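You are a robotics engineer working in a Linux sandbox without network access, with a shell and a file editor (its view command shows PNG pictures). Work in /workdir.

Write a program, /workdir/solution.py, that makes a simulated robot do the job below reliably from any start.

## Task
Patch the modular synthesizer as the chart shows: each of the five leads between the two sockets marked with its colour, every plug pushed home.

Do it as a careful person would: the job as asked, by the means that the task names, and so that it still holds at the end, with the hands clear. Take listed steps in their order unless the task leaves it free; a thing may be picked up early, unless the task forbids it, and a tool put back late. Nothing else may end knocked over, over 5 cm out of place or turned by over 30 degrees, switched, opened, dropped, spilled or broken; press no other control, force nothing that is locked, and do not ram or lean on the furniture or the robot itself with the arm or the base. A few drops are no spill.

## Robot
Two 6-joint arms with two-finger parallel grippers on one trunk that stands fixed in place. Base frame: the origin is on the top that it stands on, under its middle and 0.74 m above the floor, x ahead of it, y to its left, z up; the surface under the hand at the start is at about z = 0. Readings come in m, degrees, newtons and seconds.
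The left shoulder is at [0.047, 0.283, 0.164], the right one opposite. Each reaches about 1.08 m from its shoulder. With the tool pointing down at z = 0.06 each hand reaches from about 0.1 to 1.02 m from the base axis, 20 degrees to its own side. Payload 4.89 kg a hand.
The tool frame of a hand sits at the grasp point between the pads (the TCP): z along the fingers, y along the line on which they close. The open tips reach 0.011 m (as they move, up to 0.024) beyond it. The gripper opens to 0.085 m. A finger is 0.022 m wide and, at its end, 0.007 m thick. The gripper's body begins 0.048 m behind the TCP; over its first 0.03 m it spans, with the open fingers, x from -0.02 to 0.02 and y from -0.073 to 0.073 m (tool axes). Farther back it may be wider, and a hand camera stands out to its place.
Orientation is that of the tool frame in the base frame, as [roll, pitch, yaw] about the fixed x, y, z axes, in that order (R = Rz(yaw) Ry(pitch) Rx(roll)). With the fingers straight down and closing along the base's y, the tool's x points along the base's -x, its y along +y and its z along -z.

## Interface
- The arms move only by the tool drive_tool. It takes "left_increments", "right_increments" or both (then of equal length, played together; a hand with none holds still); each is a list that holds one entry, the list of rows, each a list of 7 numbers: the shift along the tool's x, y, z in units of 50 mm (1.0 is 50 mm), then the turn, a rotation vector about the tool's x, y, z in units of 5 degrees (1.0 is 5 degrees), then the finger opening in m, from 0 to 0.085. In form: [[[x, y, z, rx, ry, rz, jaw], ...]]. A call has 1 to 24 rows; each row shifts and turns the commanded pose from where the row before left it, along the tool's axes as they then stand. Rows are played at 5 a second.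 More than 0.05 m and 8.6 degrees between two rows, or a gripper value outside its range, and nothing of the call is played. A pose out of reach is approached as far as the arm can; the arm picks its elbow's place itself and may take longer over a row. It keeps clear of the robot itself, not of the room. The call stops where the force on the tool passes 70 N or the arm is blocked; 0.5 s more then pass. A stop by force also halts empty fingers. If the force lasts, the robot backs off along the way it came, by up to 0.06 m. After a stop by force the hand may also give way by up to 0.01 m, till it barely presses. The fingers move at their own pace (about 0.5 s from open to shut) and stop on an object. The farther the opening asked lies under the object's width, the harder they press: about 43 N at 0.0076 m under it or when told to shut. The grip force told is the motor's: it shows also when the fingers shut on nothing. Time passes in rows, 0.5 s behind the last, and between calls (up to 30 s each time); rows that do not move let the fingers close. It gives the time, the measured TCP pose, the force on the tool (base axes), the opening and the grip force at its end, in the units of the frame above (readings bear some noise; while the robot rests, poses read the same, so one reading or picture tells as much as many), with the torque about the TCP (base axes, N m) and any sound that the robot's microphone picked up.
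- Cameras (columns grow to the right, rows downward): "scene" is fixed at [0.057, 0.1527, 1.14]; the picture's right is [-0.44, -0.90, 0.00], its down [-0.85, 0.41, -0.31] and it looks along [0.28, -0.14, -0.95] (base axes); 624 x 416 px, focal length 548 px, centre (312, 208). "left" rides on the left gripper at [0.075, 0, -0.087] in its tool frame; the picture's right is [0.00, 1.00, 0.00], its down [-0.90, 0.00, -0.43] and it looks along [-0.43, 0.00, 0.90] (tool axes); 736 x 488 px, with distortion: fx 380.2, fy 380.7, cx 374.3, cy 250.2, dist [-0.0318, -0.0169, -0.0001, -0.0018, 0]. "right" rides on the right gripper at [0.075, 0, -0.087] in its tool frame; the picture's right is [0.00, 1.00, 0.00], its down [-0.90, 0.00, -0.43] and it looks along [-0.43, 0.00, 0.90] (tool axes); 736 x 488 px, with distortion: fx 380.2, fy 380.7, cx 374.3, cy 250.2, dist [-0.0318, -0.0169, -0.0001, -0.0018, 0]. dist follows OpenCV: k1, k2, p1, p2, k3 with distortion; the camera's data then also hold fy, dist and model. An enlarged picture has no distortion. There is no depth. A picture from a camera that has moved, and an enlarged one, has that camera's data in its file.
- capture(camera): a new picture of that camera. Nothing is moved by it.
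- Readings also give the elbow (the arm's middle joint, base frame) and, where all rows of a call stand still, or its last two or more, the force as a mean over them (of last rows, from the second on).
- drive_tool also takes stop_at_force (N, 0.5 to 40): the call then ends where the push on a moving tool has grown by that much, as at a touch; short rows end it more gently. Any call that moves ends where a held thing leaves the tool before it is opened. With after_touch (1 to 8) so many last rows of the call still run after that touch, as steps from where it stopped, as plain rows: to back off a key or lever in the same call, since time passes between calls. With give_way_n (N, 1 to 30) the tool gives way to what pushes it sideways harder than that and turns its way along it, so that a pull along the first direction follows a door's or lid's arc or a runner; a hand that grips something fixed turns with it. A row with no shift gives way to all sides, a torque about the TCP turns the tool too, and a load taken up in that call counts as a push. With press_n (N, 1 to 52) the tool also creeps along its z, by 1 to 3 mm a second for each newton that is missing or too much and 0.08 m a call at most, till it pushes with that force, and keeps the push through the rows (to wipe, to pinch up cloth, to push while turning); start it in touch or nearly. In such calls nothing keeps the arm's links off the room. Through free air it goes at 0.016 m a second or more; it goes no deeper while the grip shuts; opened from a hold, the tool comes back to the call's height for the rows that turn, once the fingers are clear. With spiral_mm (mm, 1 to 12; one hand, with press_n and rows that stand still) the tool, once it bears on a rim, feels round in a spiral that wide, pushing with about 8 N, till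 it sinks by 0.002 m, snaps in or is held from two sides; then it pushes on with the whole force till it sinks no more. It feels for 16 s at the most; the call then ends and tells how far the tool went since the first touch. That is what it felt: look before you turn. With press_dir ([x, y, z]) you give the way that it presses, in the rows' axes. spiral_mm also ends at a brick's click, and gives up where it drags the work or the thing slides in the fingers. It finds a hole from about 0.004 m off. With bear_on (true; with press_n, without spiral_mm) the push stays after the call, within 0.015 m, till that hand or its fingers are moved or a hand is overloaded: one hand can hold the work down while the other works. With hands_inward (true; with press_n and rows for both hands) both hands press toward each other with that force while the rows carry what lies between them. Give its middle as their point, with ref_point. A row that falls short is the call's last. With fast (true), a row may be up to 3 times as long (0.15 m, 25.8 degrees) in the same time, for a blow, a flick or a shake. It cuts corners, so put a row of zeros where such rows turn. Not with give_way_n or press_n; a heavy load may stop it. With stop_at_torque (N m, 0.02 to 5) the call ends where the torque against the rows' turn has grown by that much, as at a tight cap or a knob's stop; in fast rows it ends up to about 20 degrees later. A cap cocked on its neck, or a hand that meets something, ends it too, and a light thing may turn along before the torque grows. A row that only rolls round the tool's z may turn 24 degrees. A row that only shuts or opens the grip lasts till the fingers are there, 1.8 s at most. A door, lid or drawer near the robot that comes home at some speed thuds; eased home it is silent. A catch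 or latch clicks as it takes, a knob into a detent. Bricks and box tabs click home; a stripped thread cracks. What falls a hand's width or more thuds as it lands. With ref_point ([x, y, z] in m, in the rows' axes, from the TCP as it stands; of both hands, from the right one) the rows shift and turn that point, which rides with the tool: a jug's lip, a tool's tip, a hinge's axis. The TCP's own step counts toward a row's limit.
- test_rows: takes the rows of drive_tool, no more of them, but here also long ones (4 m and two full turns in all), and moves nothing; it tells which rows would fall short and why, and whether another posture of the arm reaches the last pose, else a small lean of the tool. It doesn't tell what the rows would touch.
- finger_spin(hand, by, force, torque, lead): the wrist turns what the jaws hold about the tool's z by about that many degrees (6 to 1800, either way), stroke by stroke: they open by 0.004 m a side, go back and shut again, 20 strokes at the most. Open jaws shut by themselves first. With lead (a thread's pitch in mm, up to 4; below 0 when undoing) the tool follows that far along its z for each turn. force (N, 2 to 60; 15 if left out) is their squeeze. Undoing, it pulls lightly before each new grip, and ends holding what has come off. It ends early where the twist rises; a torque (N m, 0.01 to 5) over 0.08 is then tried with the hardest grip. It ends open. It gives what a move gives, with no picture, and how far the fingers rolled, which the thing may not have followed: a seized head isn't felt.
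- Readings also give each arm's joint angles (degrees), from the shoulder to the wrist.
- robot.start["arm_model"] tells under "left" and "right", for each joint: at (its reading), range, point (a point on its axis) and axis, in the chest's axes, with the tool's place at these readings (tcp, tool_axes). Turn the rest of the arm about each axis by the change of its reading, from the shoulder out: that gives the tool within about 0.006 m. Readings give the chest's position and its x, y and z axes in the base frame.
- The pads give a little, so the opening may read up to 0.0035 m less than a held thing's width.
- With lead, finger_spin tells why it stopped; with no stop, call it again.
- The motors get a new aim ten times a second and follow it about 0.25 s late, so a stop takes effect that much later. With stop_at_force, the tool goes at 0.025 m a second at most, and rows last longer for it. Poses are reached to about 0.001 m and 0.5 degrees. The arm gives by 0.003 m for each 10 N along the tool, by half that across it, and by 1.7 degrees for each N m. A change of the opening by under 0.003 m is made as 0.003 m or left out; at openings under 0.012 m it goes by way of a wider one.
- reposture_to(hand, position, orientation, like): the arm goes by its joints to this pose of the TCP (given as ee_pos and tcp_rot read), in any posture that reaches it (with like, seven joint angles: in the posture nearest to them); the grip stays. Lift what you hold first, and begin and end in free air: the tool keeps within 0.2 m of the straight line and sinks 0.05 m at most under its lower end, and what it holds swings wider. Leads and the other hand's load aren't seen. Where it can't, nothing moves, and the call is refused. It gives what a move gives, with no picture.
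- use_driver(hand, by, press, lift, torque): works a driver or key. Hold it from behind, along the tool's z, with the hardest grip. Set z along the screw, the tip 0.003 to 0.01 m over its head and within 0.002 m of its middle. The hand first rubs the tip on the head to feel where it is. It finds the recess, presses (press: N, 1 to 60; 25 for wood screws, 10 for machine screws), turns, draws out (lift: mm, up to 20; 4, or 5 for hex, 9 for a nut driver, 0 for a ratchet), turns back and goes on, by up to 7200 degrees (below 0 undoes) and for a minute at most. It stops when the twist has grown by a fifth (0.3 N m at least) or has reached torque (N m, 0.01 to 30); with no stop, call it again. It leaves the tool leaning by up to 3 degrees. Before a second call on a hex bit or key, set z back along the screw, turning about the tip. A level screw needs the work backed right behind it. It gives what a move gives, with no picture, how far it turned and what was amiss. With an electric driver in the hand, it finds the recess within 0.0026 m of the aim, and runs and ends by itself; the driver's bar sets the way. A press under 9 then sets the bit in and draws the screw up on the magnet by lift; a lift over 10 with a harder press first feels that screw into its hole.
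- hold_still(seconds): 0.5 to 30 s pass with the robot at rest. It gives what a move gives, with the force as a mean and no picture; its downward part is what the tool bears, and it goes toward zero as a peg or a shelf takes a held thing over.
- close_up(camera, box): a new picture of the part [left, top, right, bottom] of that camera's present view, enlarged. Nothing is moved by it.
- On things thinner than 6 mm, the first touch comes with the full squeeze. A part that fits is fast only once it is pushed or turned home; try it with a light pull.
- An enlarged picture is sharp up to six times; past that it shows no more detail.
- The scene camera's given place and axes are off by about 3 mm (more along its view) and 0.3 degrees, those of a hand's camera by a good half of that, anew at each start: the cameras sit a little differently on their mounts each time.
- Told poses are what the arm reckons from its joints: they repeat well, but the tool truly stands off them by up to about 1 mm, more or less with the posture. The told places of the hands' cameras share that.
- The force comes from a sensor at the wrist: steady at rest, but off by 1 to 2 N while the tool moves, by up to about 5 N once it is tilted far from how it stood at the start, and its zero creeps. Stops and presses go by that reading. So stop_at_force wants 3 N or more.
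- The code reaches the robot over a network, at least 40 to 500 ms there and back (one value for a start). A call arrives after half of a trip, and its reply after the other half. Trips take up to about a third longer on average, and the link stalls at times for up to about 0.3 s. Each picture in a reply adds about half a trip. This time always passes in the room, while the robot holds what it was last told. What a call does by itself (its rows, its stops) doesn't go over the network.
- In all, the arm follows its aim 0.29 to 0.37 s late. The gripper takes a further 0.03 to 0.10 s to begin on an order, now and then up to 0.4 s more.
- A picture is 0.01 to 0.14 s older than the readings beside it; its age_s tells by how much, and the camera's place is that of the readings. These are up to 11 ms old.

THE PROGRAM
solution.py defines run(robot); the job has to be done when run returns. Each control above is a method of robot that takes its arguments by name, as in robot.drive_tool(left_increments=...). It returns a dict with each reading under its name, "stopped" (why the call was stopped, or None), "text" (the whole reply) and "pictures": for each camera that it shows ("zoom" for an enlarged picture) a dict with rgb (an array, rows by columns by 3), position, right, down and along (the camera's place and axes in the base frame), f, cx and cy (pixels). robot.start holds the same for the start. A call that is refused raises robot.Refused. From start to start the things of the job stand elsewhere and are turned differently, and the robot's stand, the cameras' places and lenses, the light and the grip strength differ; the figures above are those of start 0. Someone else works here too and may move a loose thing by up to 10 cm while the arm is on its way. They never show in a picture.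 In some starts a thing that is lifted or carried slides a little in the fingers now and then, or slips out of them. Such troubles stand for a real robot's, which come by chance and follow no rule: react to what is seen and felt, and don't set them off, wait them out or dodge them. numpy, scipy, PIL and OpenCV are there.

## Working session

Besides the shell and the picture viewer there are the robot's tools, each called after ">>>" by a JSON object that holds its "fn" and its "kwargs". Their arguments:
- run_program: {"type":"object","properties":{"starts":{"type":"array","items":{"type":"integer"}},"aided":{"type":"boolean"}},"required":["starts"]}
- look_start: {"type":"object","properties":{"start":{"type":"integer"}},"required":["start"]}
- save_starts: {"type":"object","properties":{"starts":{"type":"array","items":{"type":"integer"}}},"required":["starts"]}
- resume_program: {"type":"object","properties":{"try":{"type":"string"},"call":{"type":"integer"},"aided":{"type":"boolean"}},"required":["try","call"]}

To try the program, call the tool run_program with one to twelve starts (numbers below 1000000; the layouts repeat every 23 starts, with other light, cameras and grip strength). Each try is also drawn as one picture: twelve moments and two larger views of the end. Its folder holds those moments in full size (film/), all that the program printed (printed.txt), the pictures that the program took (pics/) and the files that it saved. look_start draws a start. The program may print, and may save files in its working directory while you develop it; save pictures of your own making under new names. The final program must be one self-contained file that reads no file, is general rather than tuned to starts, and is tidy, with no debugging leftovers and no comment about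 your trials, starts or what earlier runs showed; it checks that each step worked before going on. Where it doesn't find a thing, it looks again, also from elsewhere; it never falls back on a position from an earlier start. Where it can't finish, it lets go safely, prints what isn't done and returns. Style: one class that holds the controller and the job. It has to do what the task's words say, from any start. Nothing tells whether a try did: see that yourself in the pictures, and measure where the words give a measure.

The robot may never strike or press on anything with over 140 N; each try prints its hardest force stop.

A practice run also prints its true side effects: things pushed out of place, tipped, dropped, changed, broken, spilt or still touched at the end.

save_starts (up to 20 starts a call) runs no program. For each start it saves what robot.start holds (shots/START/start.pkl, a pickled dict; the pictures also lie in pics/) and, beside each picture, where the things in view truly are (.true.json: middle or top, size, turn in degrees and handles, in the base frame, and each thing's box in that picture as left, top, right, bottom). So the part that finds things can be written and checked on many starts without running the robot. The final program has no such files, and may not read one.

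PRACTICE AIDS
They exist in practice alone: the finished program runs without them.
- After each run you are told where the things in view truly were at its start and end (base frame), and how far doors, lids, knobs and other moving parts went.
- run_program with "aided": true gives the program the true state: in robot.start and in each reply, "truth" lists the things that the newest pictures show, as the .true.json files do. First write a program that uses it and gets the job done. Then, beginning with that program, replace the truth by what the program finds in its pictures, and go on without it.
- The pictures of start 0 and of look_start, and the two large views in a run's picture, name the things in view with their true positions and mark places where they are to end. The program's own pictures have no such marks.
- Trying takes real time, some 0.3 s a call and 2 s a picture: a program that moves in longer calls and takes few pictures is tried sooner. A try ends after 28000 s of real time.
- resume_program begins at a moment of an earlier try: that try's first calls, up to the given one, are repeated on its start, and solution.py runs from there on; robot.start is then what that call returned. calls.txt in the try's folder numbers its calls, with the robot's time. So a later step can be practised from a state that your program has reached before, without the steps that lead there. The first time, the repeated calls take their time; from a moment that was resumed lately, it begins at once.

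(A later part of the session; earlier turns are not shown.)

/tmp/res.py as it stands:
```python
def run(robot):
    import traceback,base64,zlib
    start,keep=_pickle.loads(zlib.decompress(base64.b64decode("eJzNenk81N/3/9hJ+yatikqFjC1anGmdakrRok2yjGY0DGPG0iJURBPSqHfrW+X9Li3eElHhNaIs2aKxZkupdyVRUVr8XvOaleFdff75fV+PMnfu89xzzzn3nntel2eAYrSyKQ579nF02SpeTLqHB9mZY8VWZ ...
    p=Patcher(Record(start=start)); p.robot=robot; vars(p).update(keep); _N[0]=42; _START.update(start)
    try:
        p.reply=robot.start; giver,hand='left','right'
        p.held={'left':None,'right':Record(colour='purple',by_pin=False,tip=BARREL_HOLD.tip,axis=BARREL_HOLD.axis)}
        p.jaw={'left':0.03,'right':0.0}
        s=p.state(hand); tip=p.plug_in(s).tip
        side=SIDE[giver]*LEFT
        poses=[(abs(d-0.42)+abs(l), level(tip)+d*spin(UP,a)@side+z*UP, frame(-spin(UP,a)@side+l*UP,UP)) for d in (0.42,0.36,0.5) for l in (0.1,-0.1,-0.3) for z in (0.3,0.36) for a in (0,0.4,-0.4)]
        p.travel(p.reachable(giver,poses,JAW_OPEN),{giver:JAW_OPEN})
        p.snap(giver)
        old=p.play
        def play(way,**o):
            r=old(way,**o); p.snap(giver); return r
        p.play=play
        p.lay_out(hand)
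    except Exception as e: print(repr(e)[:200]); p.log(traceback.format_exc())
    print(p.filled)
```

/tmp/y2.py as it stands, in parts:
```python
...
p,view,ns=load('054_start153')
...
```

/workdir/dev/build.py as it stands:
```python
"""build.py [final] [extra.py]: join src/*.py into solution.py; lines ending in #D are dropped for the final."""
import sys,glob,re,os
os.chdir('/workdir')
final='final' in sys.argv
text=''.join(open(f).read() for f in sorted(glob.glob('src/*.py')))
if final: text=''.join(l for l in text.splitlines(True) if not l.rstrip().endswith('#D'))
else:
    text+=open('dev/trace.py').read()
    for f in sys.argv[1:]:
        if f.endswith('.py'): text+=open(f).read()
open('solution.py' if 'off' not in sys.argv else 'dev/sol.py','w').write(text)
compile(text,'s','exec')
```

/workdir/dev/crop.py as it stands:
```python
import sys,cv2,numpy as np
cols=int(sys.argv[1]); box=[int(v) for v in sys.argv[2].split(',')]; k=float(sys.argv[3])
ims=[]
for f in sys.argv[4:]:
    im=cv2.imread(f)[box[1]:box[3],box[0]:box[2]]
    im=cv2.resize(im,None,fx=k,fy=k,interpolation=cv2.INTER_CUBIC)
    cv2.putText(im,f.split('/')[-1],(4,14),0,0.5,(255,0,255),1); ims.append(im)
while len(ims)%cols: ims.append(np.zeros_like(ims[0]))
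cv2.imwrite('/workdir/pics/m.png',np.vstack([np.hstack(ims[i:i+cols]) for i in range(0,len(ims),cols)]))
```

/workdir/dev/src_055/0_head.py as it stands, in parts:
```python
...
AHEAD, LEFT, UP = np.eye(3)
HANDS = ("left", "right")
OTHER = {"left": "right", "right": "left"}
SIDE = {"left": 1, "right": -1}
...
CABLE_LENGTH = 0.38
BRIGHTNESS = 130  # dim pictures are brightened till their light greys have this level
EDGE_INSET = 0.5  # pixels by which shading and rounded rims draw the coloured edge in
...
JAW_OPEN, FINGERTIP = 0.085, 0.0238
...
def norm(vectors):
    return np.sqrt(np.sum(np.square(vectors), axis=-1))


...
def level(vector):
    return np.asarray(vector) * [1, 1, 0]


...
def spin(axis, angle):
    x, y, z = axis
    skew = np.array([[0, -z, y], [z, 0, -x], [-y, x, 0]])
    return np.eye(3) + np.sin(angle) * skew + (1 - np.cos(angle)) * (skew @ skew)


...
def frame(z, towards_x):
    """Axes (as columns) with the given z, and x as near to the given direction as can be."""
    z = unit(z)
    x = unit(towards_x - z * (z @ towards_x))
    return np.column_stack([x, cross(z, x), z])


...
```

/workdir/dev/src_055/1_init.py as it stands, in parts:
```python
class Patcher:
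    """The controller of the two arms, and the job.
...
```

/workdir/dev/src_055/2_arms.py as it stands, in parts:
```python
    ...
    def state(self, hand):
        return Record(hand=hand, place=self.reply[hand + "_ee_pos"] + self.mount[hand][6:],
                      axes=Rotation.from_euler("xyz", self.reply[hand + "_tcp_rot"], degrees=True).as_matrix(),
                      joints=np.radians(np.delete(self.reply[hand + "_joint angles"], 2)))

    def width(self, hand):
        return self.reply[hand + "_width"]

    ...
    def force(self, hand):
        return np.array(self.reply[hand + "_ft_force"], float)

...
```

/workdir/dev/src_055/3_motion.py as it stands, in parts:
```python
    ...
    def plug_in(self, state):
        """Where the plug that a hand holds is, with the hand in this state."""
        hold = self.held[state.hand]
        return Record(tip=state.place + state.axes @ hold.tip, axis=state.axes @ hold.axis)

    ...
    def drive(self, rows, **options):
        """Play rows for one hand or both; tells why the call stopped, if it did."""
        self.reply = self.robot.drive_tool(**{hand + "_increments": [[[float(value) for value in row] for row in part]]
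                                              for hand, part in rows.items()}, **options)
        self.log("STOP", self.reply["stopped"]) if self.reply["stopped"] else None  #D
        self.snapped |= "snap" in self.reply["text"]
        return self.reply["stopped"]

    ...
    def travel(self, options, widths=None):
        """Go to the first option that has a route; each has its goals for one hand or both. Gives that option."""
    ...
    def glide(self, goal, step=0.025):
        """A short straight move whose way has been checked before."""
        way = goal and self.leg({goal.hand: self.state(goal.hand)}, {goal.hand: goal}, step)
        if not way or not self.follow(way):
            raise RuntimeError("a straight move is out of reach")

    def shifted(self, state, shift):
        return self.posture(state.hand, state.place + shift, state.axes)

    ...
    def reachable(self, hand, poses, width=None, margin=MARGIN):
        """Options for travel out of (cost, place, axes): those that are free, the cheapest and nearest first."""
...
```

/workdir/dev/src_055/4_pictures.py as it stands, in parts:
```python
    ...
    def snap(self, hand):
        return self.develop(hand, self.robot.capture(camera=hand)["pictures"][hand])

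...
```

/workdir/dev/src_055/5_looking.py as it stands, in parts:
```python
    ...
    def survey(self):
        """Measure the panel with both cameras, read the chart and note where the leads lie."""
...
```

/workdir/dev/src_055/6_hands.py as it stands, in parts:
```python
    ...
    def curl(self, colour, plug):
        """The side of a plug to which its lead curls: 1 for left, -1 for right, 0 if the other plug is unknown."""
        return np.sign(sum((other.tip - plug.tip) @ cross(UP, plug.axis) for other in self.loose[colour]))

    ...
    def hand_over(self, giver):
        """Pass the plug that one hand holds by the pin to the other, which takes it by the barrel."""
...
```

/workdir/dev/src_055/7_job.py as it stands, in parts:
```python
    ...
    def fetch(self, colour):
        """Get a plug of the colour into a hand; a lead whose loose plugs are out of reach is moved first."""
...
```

>>> {"fn": "resume_program", "kwargs": {"try": "runs/055_start84", "call": 217}}

```text
start 84: the program ran to its end; ended at 519 s after 5 calls; force stops 0; side effects: patch purple a is still touched; picture: runs/057_start84/film.png
truly, at the start (base frame, m): red patch lead middle [0.193, 0.301, 0.003]; red patch plug middle [0.165, 0.174, 0.007], turned 31.0 degrees; red patch plug middle [0.213, 0.173, 0.007], turned 166.0 degrees; yellow patch lead middle [0.366, 0.359, 0.005]; yellow patch plug middle [0.297, 0.243, 0.007], turned 156.0 degrees; yellow patch plug middle [0.344, 0.238, 0.007], turned 158.0 degrees; blue patch lead middle [0.412, -0.454, 0.005]; blue patch plug middle [0.32, -0.364, 0.007], turned 32.0 degrees; blue patch plug middle [0.357, -0.335, 0.007], turned 45.0 degrees; green patch lead middle [0.454, 0.371, 0.005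]; green patch plug middle [0.479, 0.246, 0.007], turned -161.0 degrees; green patch plug middle [0.525, 0.26, 0.007], turned 25.0 degrees; purple patch lead middle [0.435, -0.437, 0.005]; purple patch plug middle [0.431, -0.309, 0.007], turned -13.0 degrees; purple patch plug middle [0.478, -0.313, 0.007], turned 175.0 degrees; patch chart middle [0.629, -0.05, 0.133], turned -89.0 degrees
truly, at the end (base frame, m): red patch lead middle [0.433, 0.139, 0.111]; red patch plug middle [0.387, 0.133, 0.066], turned -110.0 degrees; red patch plug middle [0.387, 0.059, 0.066], turned -61.0 degrees; yellow patch lead middle [0.366, 0.359, 0.005]; yellow patch plug middle [0.297, 0.243, 0.007], turned 156.0 degrees; yellow patch plug middle [0.344, 0.237, 0.007], turned 157.0 degrees; blue patch lead middle [0.395, -0.392, 0.271]; blue patch plug middle [0.376, -0.368, 0.136], turned 61.0 degrees; blue patch plug middle [0.376, -0.425, 0.19], turned -110.0 degrees; green patch lead middle [0.451, 0.369, 0.005]; green patch plug middle [0.479, 0.246, 0.007], turned -162.0 degrees; green patch plug middle [0.513, 0.254, 0.007], turned 23.0 degrees; purple patch lead middle [0.408, -0.384, 0.356]; purple patch plug middle [0.4, -0.329, 0.502], turned 72.0 degrees; purple patch plug middle [0.44, -0.378, 0.137], turned -77.0 degrees; patch chart middle [0.629, -0.05, 0.133], turned -89.0 degrees
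AttributeError("Can't get local object 'run.<locals>.play'")
{12: 'red', 10: 'red'}
```

```bash
cd /workdir; sed -i 's/^old=p.play/old=Patcher.play/; s/^def play(way,\*\*o):/def play(self,way,**o):/; s/r=old(way/r=old(self,way/; s/^p.play=play/Patcher.play=play/' /tmp/exp1.txt; dev/py dev/resume.py 055_start84 42 "$(cat /tmp/exp1.txt)
p.lay_out(hand)"
```

```text
212 489.3 s capture
```

>>> {"fn": "resume_program", "kwargs": {"try": "runs/055_start84", "call": 217}}

```text
start 84: the program ran to its end; ended at 550 s after 19 calls; force stops 0; side effects: patch purple a is still touched; picture: runs/058_start84/film.png
truly, at the start (base frame, m): red patch lead middle [0.193, 0.301, 0.003]; red patch plug middle [0.165, 0.174, 0.007], turned 31.0 degrees; red patch plug middle [0.213, 0.173, 0.007], turned 166.0 degrees; yellow patch lead middle [0.366, 0.359, 0.005]; yellow patch plug middle [0.297, 0.243, 0.007], turned 156.0 degrees; yellow patch plug middle [0.344, 0.238, 0.007], turned 158.0 degrees; blue patch lead middle [0.412, -0.454, 0.005]; blue patch plug middle [0.32, -0.364, 0.007], turned 32.0 degrees; blue patch plug middle [0.357, -0.335, 0.007], turned 45.0 degrees; green patch lead middle [0.454, 0.371, 0.005]; green patch plug middle [0.479, 0.246, 0.007], turned -161.0 degrees; green patch plug middle [0.525, 0.26, 0.007], turned 25.0 degrees; purple patch lead middle [0.435, -0.437, 0.005]; purple patch plug middle [0.431, -0.309, 0.007], turned -13.0 degrees; purple patch plug middle [0.478, -0.313, 0.007], turned 175.0 degrees; patch chart middle [0.629, -0.05, 0.133], turned -89.0 degrees
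truly, at the end (base frame, m): red patch lead middle [0.433, 0.139, 0.111]; red patch plug middle [0.387, 0.133, 0.066], turned -110.0 degrees; red patch plug middle [0.387, 0.059, 0.066], turned -61.0 degrees; yellow patch lead middle [0.366, 0.359, 0.005]; yellow patch plug middle [0.297, 0.243, 0.007], turned 156.0 degrees; yellow patch plug middle [0.344, 0.237, 0.007], turned 157.0 degrees; blue patch lead middle [0.362, -0.27, 0.038]; blue patch plug middle [0.23, -0.23, 0.007], turned 84.0 degrees; blue patch plug middle [0.365, -0.388, 0.01], turned -160.0 degrees; green patch lead middle [0.451, 0.369, 0.005]; green patch plug middle [0.479, 0.246, 0.007], turned -162.0 degrees; green patch plug middle [0.513, 0.254, 0.007], turned 23.0 degrees; purple patch lead middle [0.373, -0.237, 0.112]; purple patch plug middle [0.337, -0.161, 0.197], turned 90.0 degrees; purple patch plug middle [0.513, -0.328, 0.008], turned -120.0 degrees; patch chart middle [0.629, -0.05, 0.133], turned -89.0 degrees
{12: 'red', 10: 'red'}
```

```bash
cd /workdir; ls runs/058_start84/v*.jpg | wc -l; cd runs/058_start84; python3 ../../dev/crop.py 4 240,0,500,330 1.8 $(ls v*.jpg)
```

```text
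9
```

View /workdir/pics/m.png

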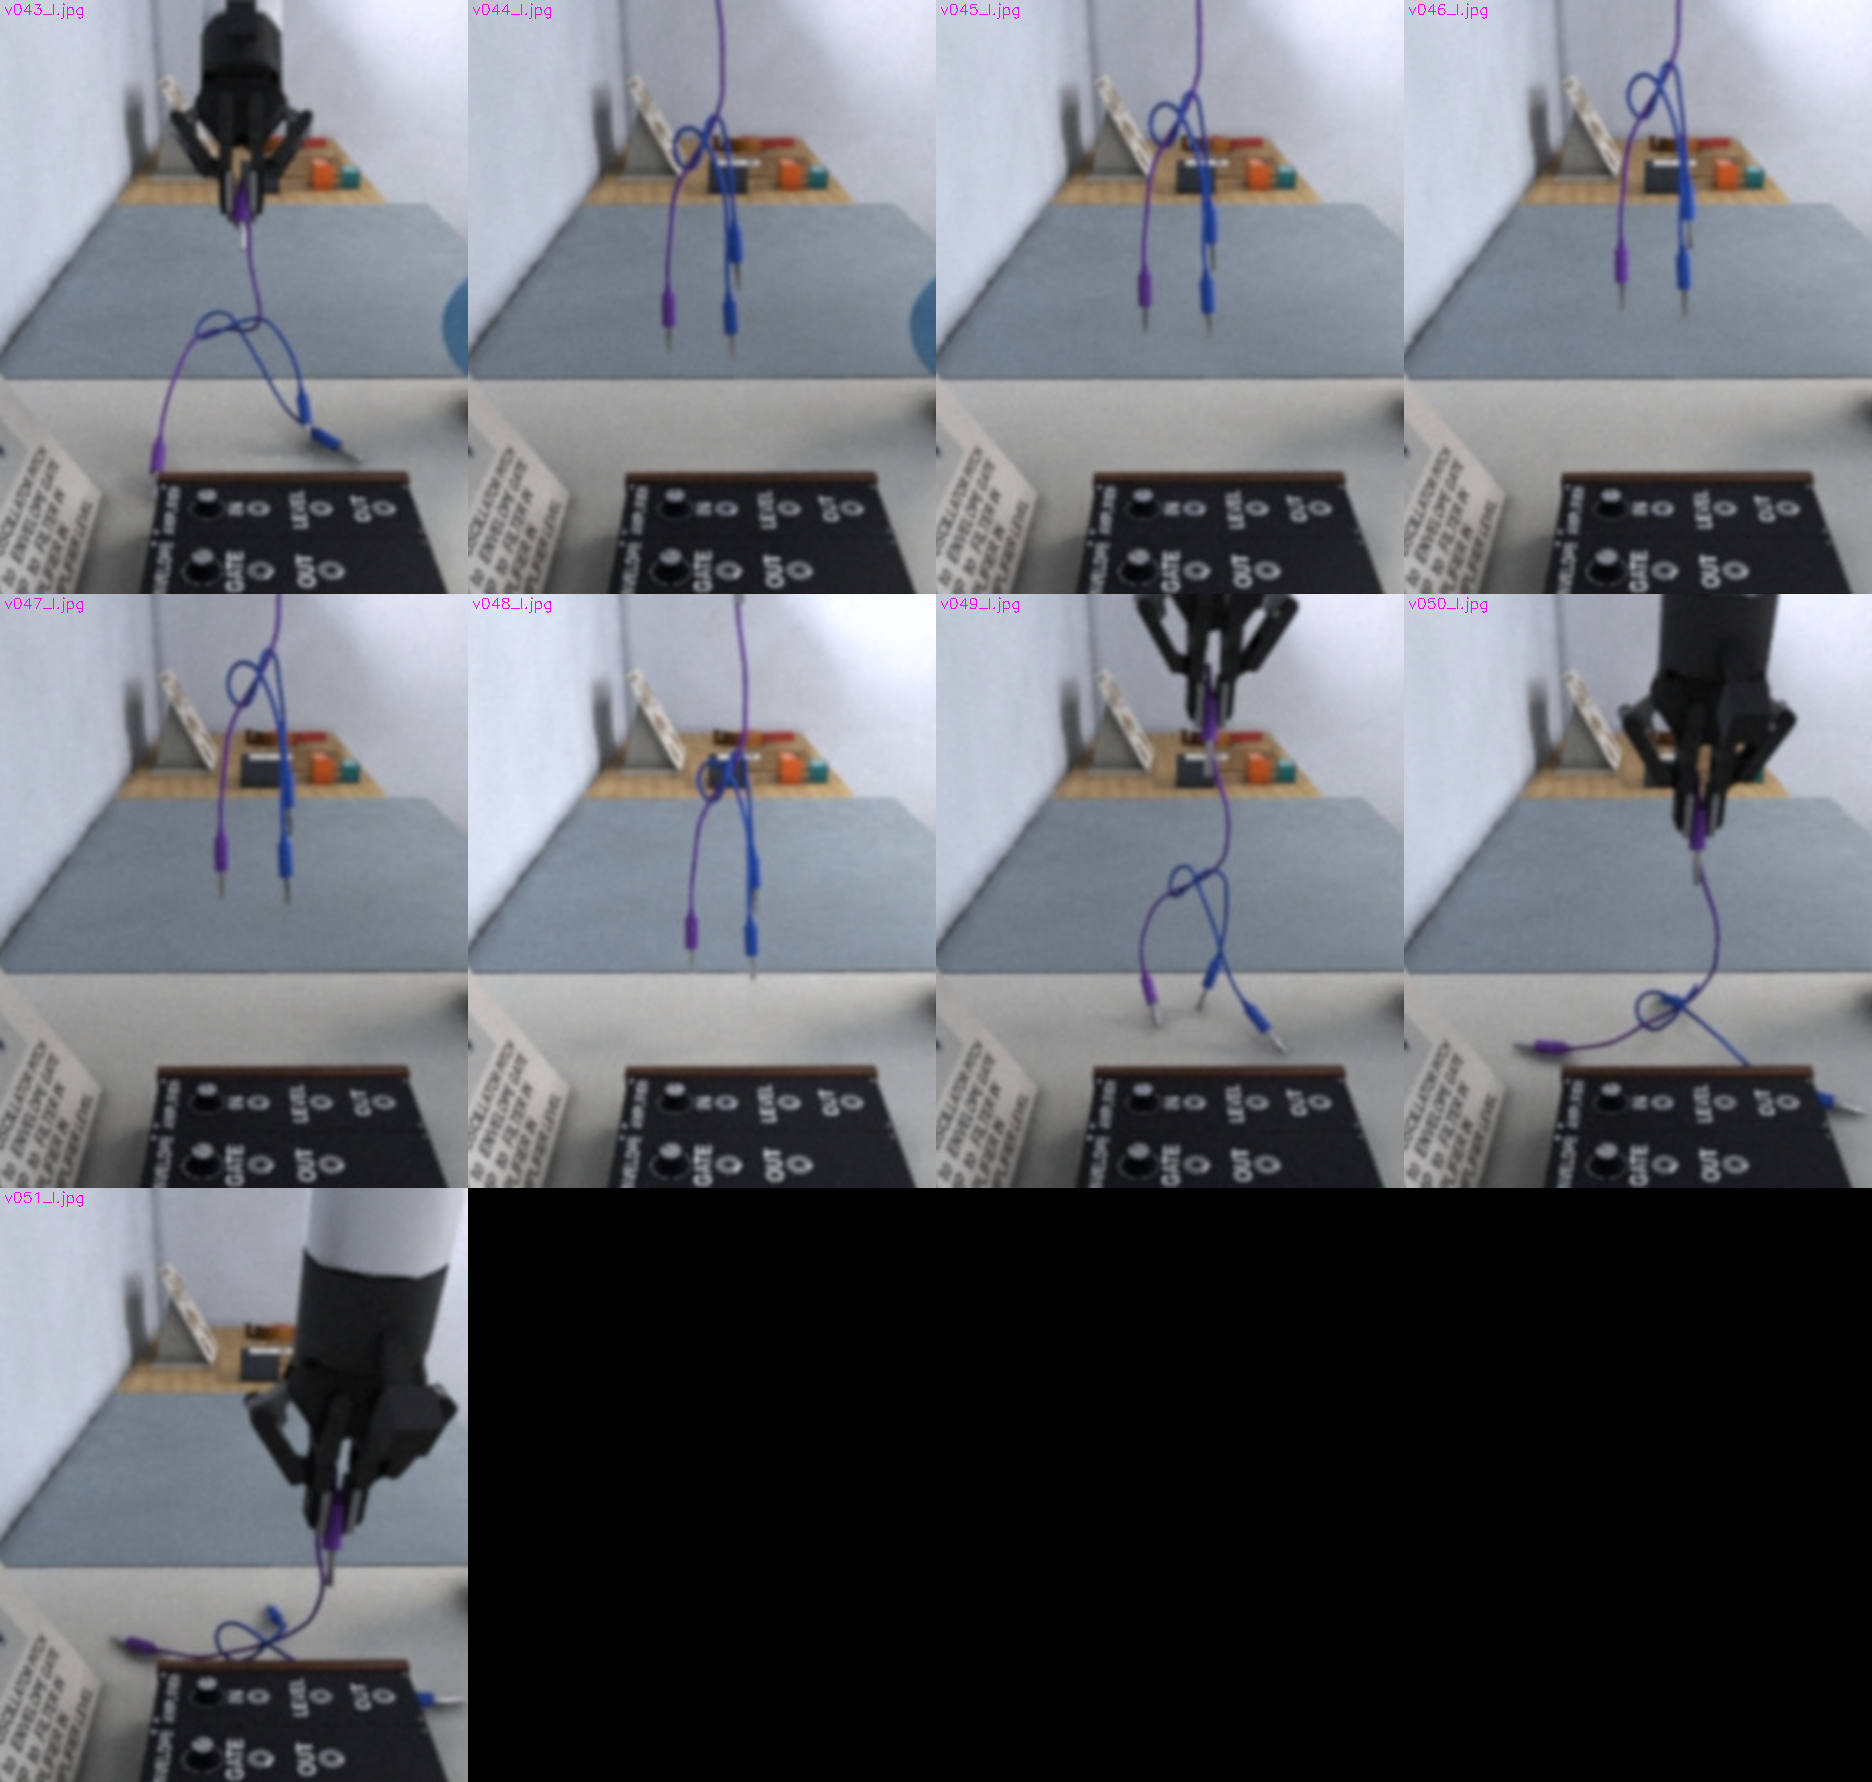

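```bash
cd /workdir; tail -20 runs/058_start84/calls.txt | cut -c1-50 | tr '\n' ';'; cat > /tmp/exp2.txt <<'E'
p.reply=robot.start; giver,hand='left','right'
def shake(d,n):
    r=list(d@p.state(hand).axes/0.05)+[0,0,0,0.0]
    m=[-v for v in r]
    p.drive({hand:[r,m,m,r]*n})
    p.log('shook',d,p.force(hand),p.width(hand)); p.snap(giver)
def bob(d,n):
    r=list(d@p.state(hand).axes/0.05)+[0,0,0,0.0]
    m=[-v for v in r]
    p.drive({hand:[r,m]*n})
    p.log('bob',d,p.force(hand),p.width(hand)); p.snap(giver)
E
dev/py dev/resume.py 058_start84 48 "$(cat /tmp/exp2.txt)
shake(0.02*AHEAD,3)
shake(0.02*LEFT,3)
shake(0.03*UP,3)
bob(0.045*UP,6)
bob(0.045*AHEAD,6)
bob(0.045*LEFT,6)
shake(0.048*UP,3)
shake(0.04*AHEAD,3)
"
```

```text
217 498.6 s drive_tool;218 504.6 s drive_tool;219 506.4 s drive_tool;220 506.8 s capture;221 518.2 s drive_tool;222 518.5 s capture;223 520.6 s drive_tool;224 520.9 s capture;225 522.9 s drive_tool;226 523.2 s capture;227 524.8 s drive_tool;228 525.2 s capture;229 529.6 s drive_tool;230 529.9 s capture;231 536.3 s drive_tool;232 536.6 s capture;233 542.6 s drive_tool;234 542.9 s capture;235 549.2 s drive_tool;236 549.5 s capture;230 529.9 s capture
```

>>> {"fn": "resume_program", "kwargs": {"try": "runs/058_start84", "call": 230}}

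```text
start 84: the program ran to its end; ended at 561 s after 16 calls; force stops 0; side effects: patch purple a is still touched; picture: runs/059_start84/film.png
truly, at the start (base frame, m): red patch lead middle [0.193, 0.301, 0.003]; red patch plug middle [0.165, 0.174, 0.007], turned 31.0 degrees; red patch plug middle [0.213, 0.173, 0.007], turned 166.0 degrees; yellow patch lead middle [0.366, 0.359, 0.005]; yellow patch plug middle [0.297, 0.243, 0.007], turned 156.0 degrees; yellow patch plug middle [0.344, 0.238, 0.007], turned 158.0 degrees; blue patch lead middle [0.412, -0.454, 0.005]; blue patch plug middle [0.32, -0.364, 0.007], turned 32.0 degrees; blue patch plug middle [0.357, -0.335, 0.007], turned 45.0 degrees; green patch lead middle [0.454, 0.371, 0.005]; green patch plug middle [0.479, 0.246, 0.007], turned -161.0 degrees; green patch plug middle [0.525, 0.26, 0.007], turned 25.0 degrees; purple patch lead middle [0.435, -0.437, 0.005]; purple patch plug middle [0.431, -0.309, 0.007], turned -13.0 degrees; purple patch plug middle [0.478, -0.313, 0.007], turned 175.0 degrees; patch chart middle [0.629, -0.05, 0.133], turned -89.0 degrees
truly, at the end (base frame, m): red patch lead middle [0.433, 0.139, 0.111]; red patch plug middle [0.387, 0.133, 0.066], turned -110.0 degrees; red patch plug middle [0.387, 0.059, 0.066], turned -61.0 degrees; yellow patch lead middle [0.366, 0.359, 0.005]; yellow patch plug middle [0.297, 0.243, 0.007], turned 156.0 degrees; yellow patch plug middle [0.344, 0.237, 0.007], turned 157.0 degrees; blue patch lead middle [0.374, -0.413, 0.116]; blue patch plug middle [0.32, -0.319, 0.022], turned 33.0 degrees; blue patch plug middle [0.35, -0.433, 0.035], turned -134.0 degrees; green patch lead middle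 [0.451, 0.369, 0.005]; green patch plug middle [0.479, 0.246, 0.007], turned -162.0 degrees; green patch plug middle [0.513, 0.254, 0.007], turned 23.0 degrees; purple patch lead middle [0.374, -0.412, 0.315]; purple patch plug middle [0.375, -0.376, 0.436], turned 91.0 degrees; purple patch plug middle [0.406, -0.422, 0.093], turned -78.0 degrees; patch chart middle [0.629, -0.05, 0.133], turned -89.0 degrees
{12: 'red', 10: 'red'}
```

```bash
cd /workdir; cd runs/059_start84; cut -c1-100 log.txt | grep -v snap; python3 ../../dev/crop.py 4 200,0,540,330 1.35 $(ls v*.jpg)
```

```text
 533.5 shook [0.02 0.   0.  ] [-0.5  0.7 -0.3] 0.014
 537.5 shook [0.   0.02 0.  ] [ 0.1 -0.1  0.1] 0.014
 541.4 shook [0.   0.   0.03] [ 0.6  0.1 -0.6] 0.014
 545.2 bob [0.   0.   0.04] [0.5 0.5 0.1] 0.014
 549.1 bob [0.04 0.   0.  ] [0.7 0.1 0. ] 0.014
 553.0 bob [0.   0.04 0.  ] [0.2 0.5 0.1] 0.014
 556.9 shook [0.   0.   0.05] [ 0.2  0.3 -0.7] 0.014
 560.8 shook [0.04 0.   0.  ] [-0.3  0.6  0.1] 0.014
```

View /workdir/pics/m.png

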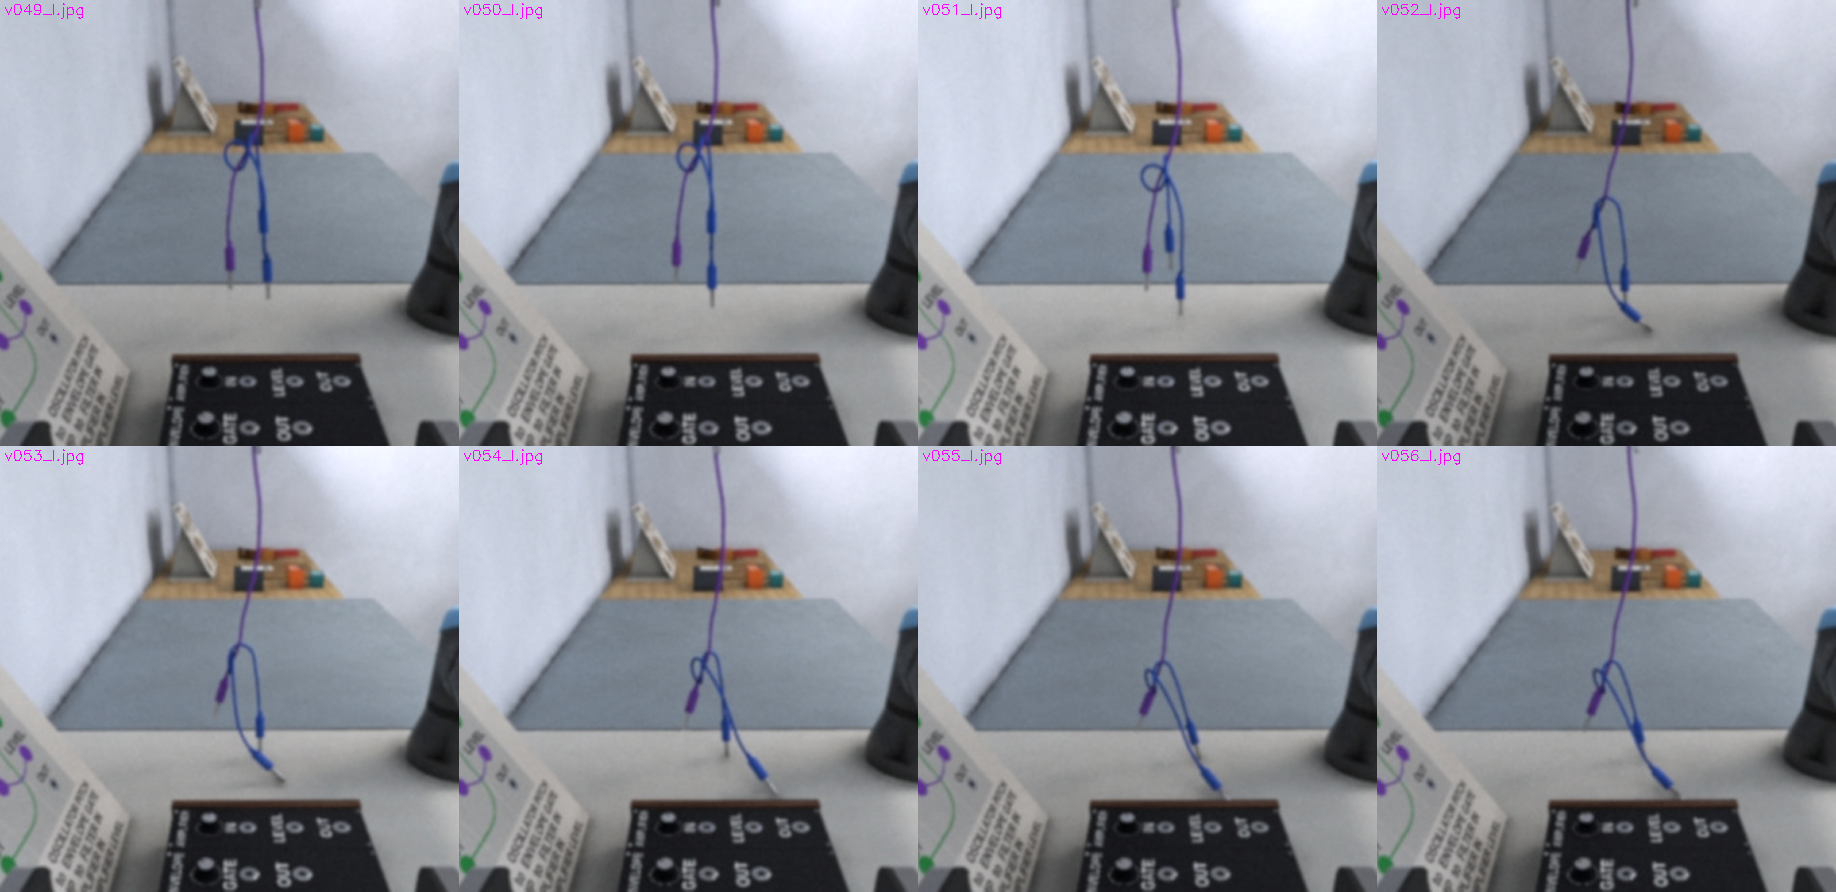

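```bash
cd /workdir; cat > /tmp/exp2.txt <<'E'
p.reply=robot.start; giver,hand='left','right'
def bob(d,n):
    r=list(d@p.state(hand).axes/0.05)+[0,0,0,0.0]
    m=[-v for v in r]
    p.drive({hand:[r,m]*n},fast=bool(norm(d)>0.049))
    p.log('bob',d,p.force(hand),p.width(hand),p.state(hand).place,p.reply['text'][-200:].replace('\n',' ')); p.snap(giver)
E
dev/py dev/resume.py 058_start84 47 "$(cat /tmp/exp2.txt)
for i in range(4): bob(0.048*UP,12)
for i in range(4): bob(0.08*UP,12)
"
```

```text
228 525.2 s capture
```

>>> {"fn": "resume_program", "kwargs": {"try": "runs/058_start84", "call": 228}}

```text
start 84: the program ran to its end; ended at 576 s after 16 calls; force stops 0; side effects: patch purple a is still touched; picture: runs/060_start84/film.png
truly, at the start (base frame, m): red patch lead middle [0.193, 0.301, 0.003]; red patch plug middle [0.165, 0.174, 0.007], turned 31.0 degrees; red patch plug middle [0.213, 0.173, 0.007], turned 166.0 degrees; yellow patch lead middle [0.366, 0.359, 0.005]; yellow patch plug middle [0.297, 0.243, 0.007], turned 156.0 degrees; yellow patch plug middle [0.344, 0.238, 0.007], turned 158.0 degrees; blue patch lead middle [0.412, -0.454, 0.005]; blue patch plug middle [0.32, -0.364, 0.007], turned 32.0 degrees; blue patch plug middle [0.357, -0.335, 0.007], turned 45.0 degrees; green patch lead middle [0.454, 0.371, 0.005]; green patch plug middle [0.479, 0.246, 0.007], turned -161.0 degrees; green patch plug middle [0.525, 0.26, 0.007], turned 25.0 degrees; purple patch lead middle [0.435, -0.437, 0.005]; purple patch plug middle [0.431, -0.309, 0.007], turned -13.0 degrees; purple patch plug middle [0.478, -0.313, 0.007], turned 175.0 degrees; patch chart middle [0.629, -0.05, 0.133], turned -89.0 degrees
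truly, at the end (base frame, m): red patch lead middle [0.433, 0.139, 0.111]; red patch plug middle [0.387, 0.133, 0.066], turned -110.0 degrees; red patch plug middle [0.387, 0.059, 0.066], turned -61.0 degrees; yellow patch lead middle [0.366, 0.359, 0.005]; yellow patch plug middle [0.297, 0.243, 0.007], turned 156.0 degrees; yellow patch plug middle [0.344, 0.237, 0.007], turned 157.0 degrees; blue patch lead middle [0.377, -0.385, 0.158]; blue patch plug middle [0.338, -0.406, 0.034], turned 111.0 degrees; blue patch plug middle [0.406, -0.407, 0.069], turned -30.0 degrees; green patch lead middle [0.451, 0.369, 0.005]; green patch plug middle [0.479, 0.246, 0.007], turned -162.0 degrees; green patch plug middle [0.513, 0.254, 0.007], turned 23.0 degrees; purple patch lead middle [0.378, -0.397, 0.393]; purple patch plug middle [0.375, -0.376, 0.516], turned 90.0 degrees; purple patch plug middle [0.39, -0.366, 0.172], turned -100.0 degrees; patch chart middle [0.629, -0.05, 0.133], turned -89.0 degrees
{12: 'red', 10: 'red'}
```

```bash
cd /workdir; cd runs/060_start84; cut -c1-100 log.txt | grep -v snap; python3 ../../dev/crop.py 4 200,0,540,330 1.35 $(ls v*.jpg)
```

```text
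 531.1 bob [0.   0.   0.05] [0.  0.2 0. ] 0.014 [ 0.37 -0.38  0.55] lbow: [-0.0789, -0.4, 0.565] rig
 537.5 bob [0.   0.   0.05] [0.1 0.4 0.7] 0.014 [ 0.37 -0.38  0.55] lbow: [-0.0789, -0.4, 0.565] rig
 543.8 bob [0.   0.   0.05] [0.5 0.  0.5] 0.014 [ 0.37 -0.38  0.55] lbow: [-0.0789, -0.4, 0.565] rig
 550.0 bob [0.   0.   0.05] [0.6 0.4 0.7] 0.014 [ 0.37 -0.38  0.55] : [-0.0779, -0.3999, 0.5649] rig
 556.3 bob [0.   0.   0.08] [0.6 0.4 0.6] 0.014 [ 0.37 -0.38  0.55] ow: [-0.078, -0.3998, 0.566] rig
 562.5 bob [0.   0.   0.08] [0.2 0.1 0.6] 0.014 [ 0.37 -0.38  0.55] ow: [-0.078, -0.3998, 0.566] rig
 568.8 bob [0.   0.   0.08] [0.2 0.1 0.6] 0.014 [ 0.37 -0.38  0.55] ow: [-0.078, -0.3998, 0.566] rig
 575.1 bob [0.   0.   0.08] [ 0.  -0.1  0.7] 0.014 [ 0.37 -0.38  0.55] ow: [-0.078, -0.3998, 0.566] 
```

View /workdir/pics/m.png

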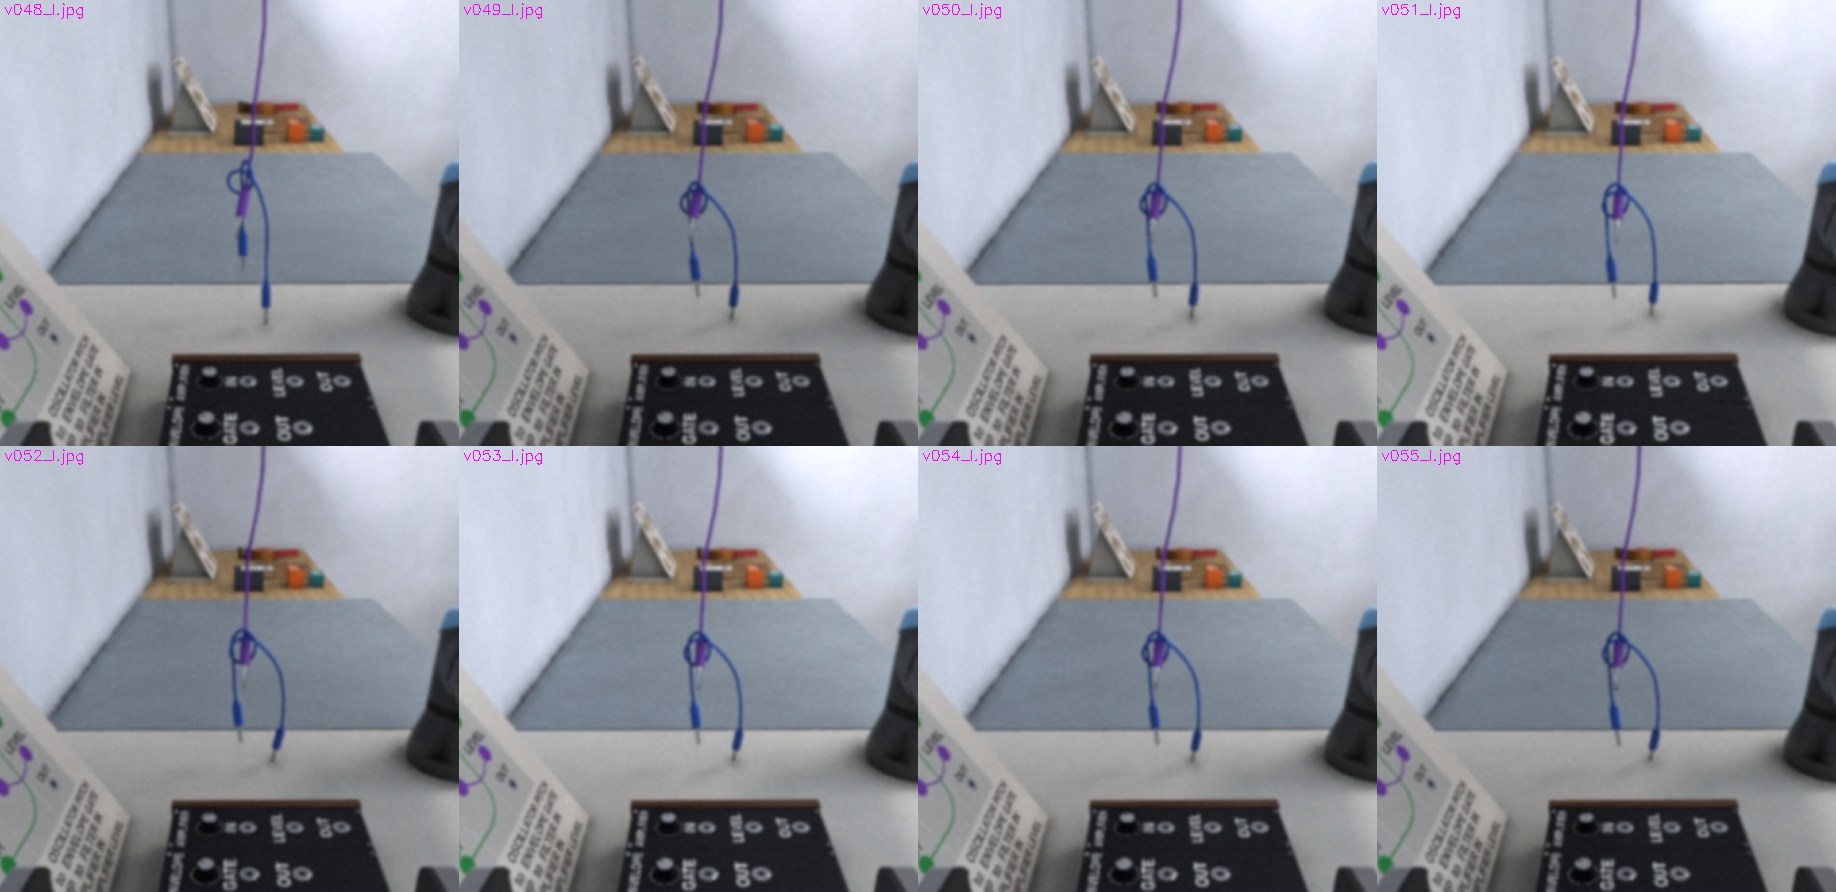

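```bash
cd /workdir; cat > dev/e20.py <<'E'

def run(robot):
    import traceback
    global SCENES
    SCENES=False
    p=Patcher(robot)
    try:
        p.survey()
        v=int(np.asarray(robot.start['pictures']['scene']['rgb']).sum())%2
        colour,want=[('purple',[0.482,-0.279]),('blue',[0.335,-0.305])][v]
        old=Patcher.choose_pick
        def choose(self,c,hands):
            keep=self.loose[c]; best=min(keep,key=lambda q:norm(q.tip[:2]-want))
            oc=self.curl(c,best); self.loose[c]=[best]; cur=Patcher.curl; Patcher.curl=lambda *a:oc
            r=old(self,c,hands); Patcher.curl=cur; self.loose[c]=keep; return r
        Patcher.choose_pick=choose
        Patcher.may_catch=lambda self,states: any(self.held[h] for h in states)
        p.fetch(colour)
        giver=next(h for h in HANDS if p.held[h]); p.hand_over(giver); hand=OTHER[giver]
        s=p.state(hand); tip=p.plug_in(s).tip
        side=SIDE[giver]*LEFT
        poses=[(abs(d-0.42)+abs(l), level(tip)+d*spin(UP,a)@side+z*UP, frame(-spin(UP,a)@side+l*UP,UP)) for d in (0.42,0.36,0.5) for l in (0.1,-0.1,-0.3) for z in (0.3,0.36) for a in (0,0.4,-0.4)]
        p.travel(p.reachable(giver,poses,JAW_OPEN),{giver:JAW_OPEN})
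        p.snap(giver)
        p.glide(p.shifted(s,(0.48-tip[2])*UP)); p.snap(giver)
        r=list(0.048*UP@p.state(hand).axes/0.05)+[0,0,0,0.0]; m=[-v for v in r]
        p.drive({hand:[r,m]*12}); p.snap(giver)
        p.glide(p.shifted(s,(0.58-tip[2])*UP)); p.drive({hand:[r,m]*12}); p.snap(giver)
        print(colour)
    except Exception as e: print(repr(e)[:200]); p.log(traceback.format_exc())
E
python3 dev/build.py dev/e20.py
```

```text
(no output)
```

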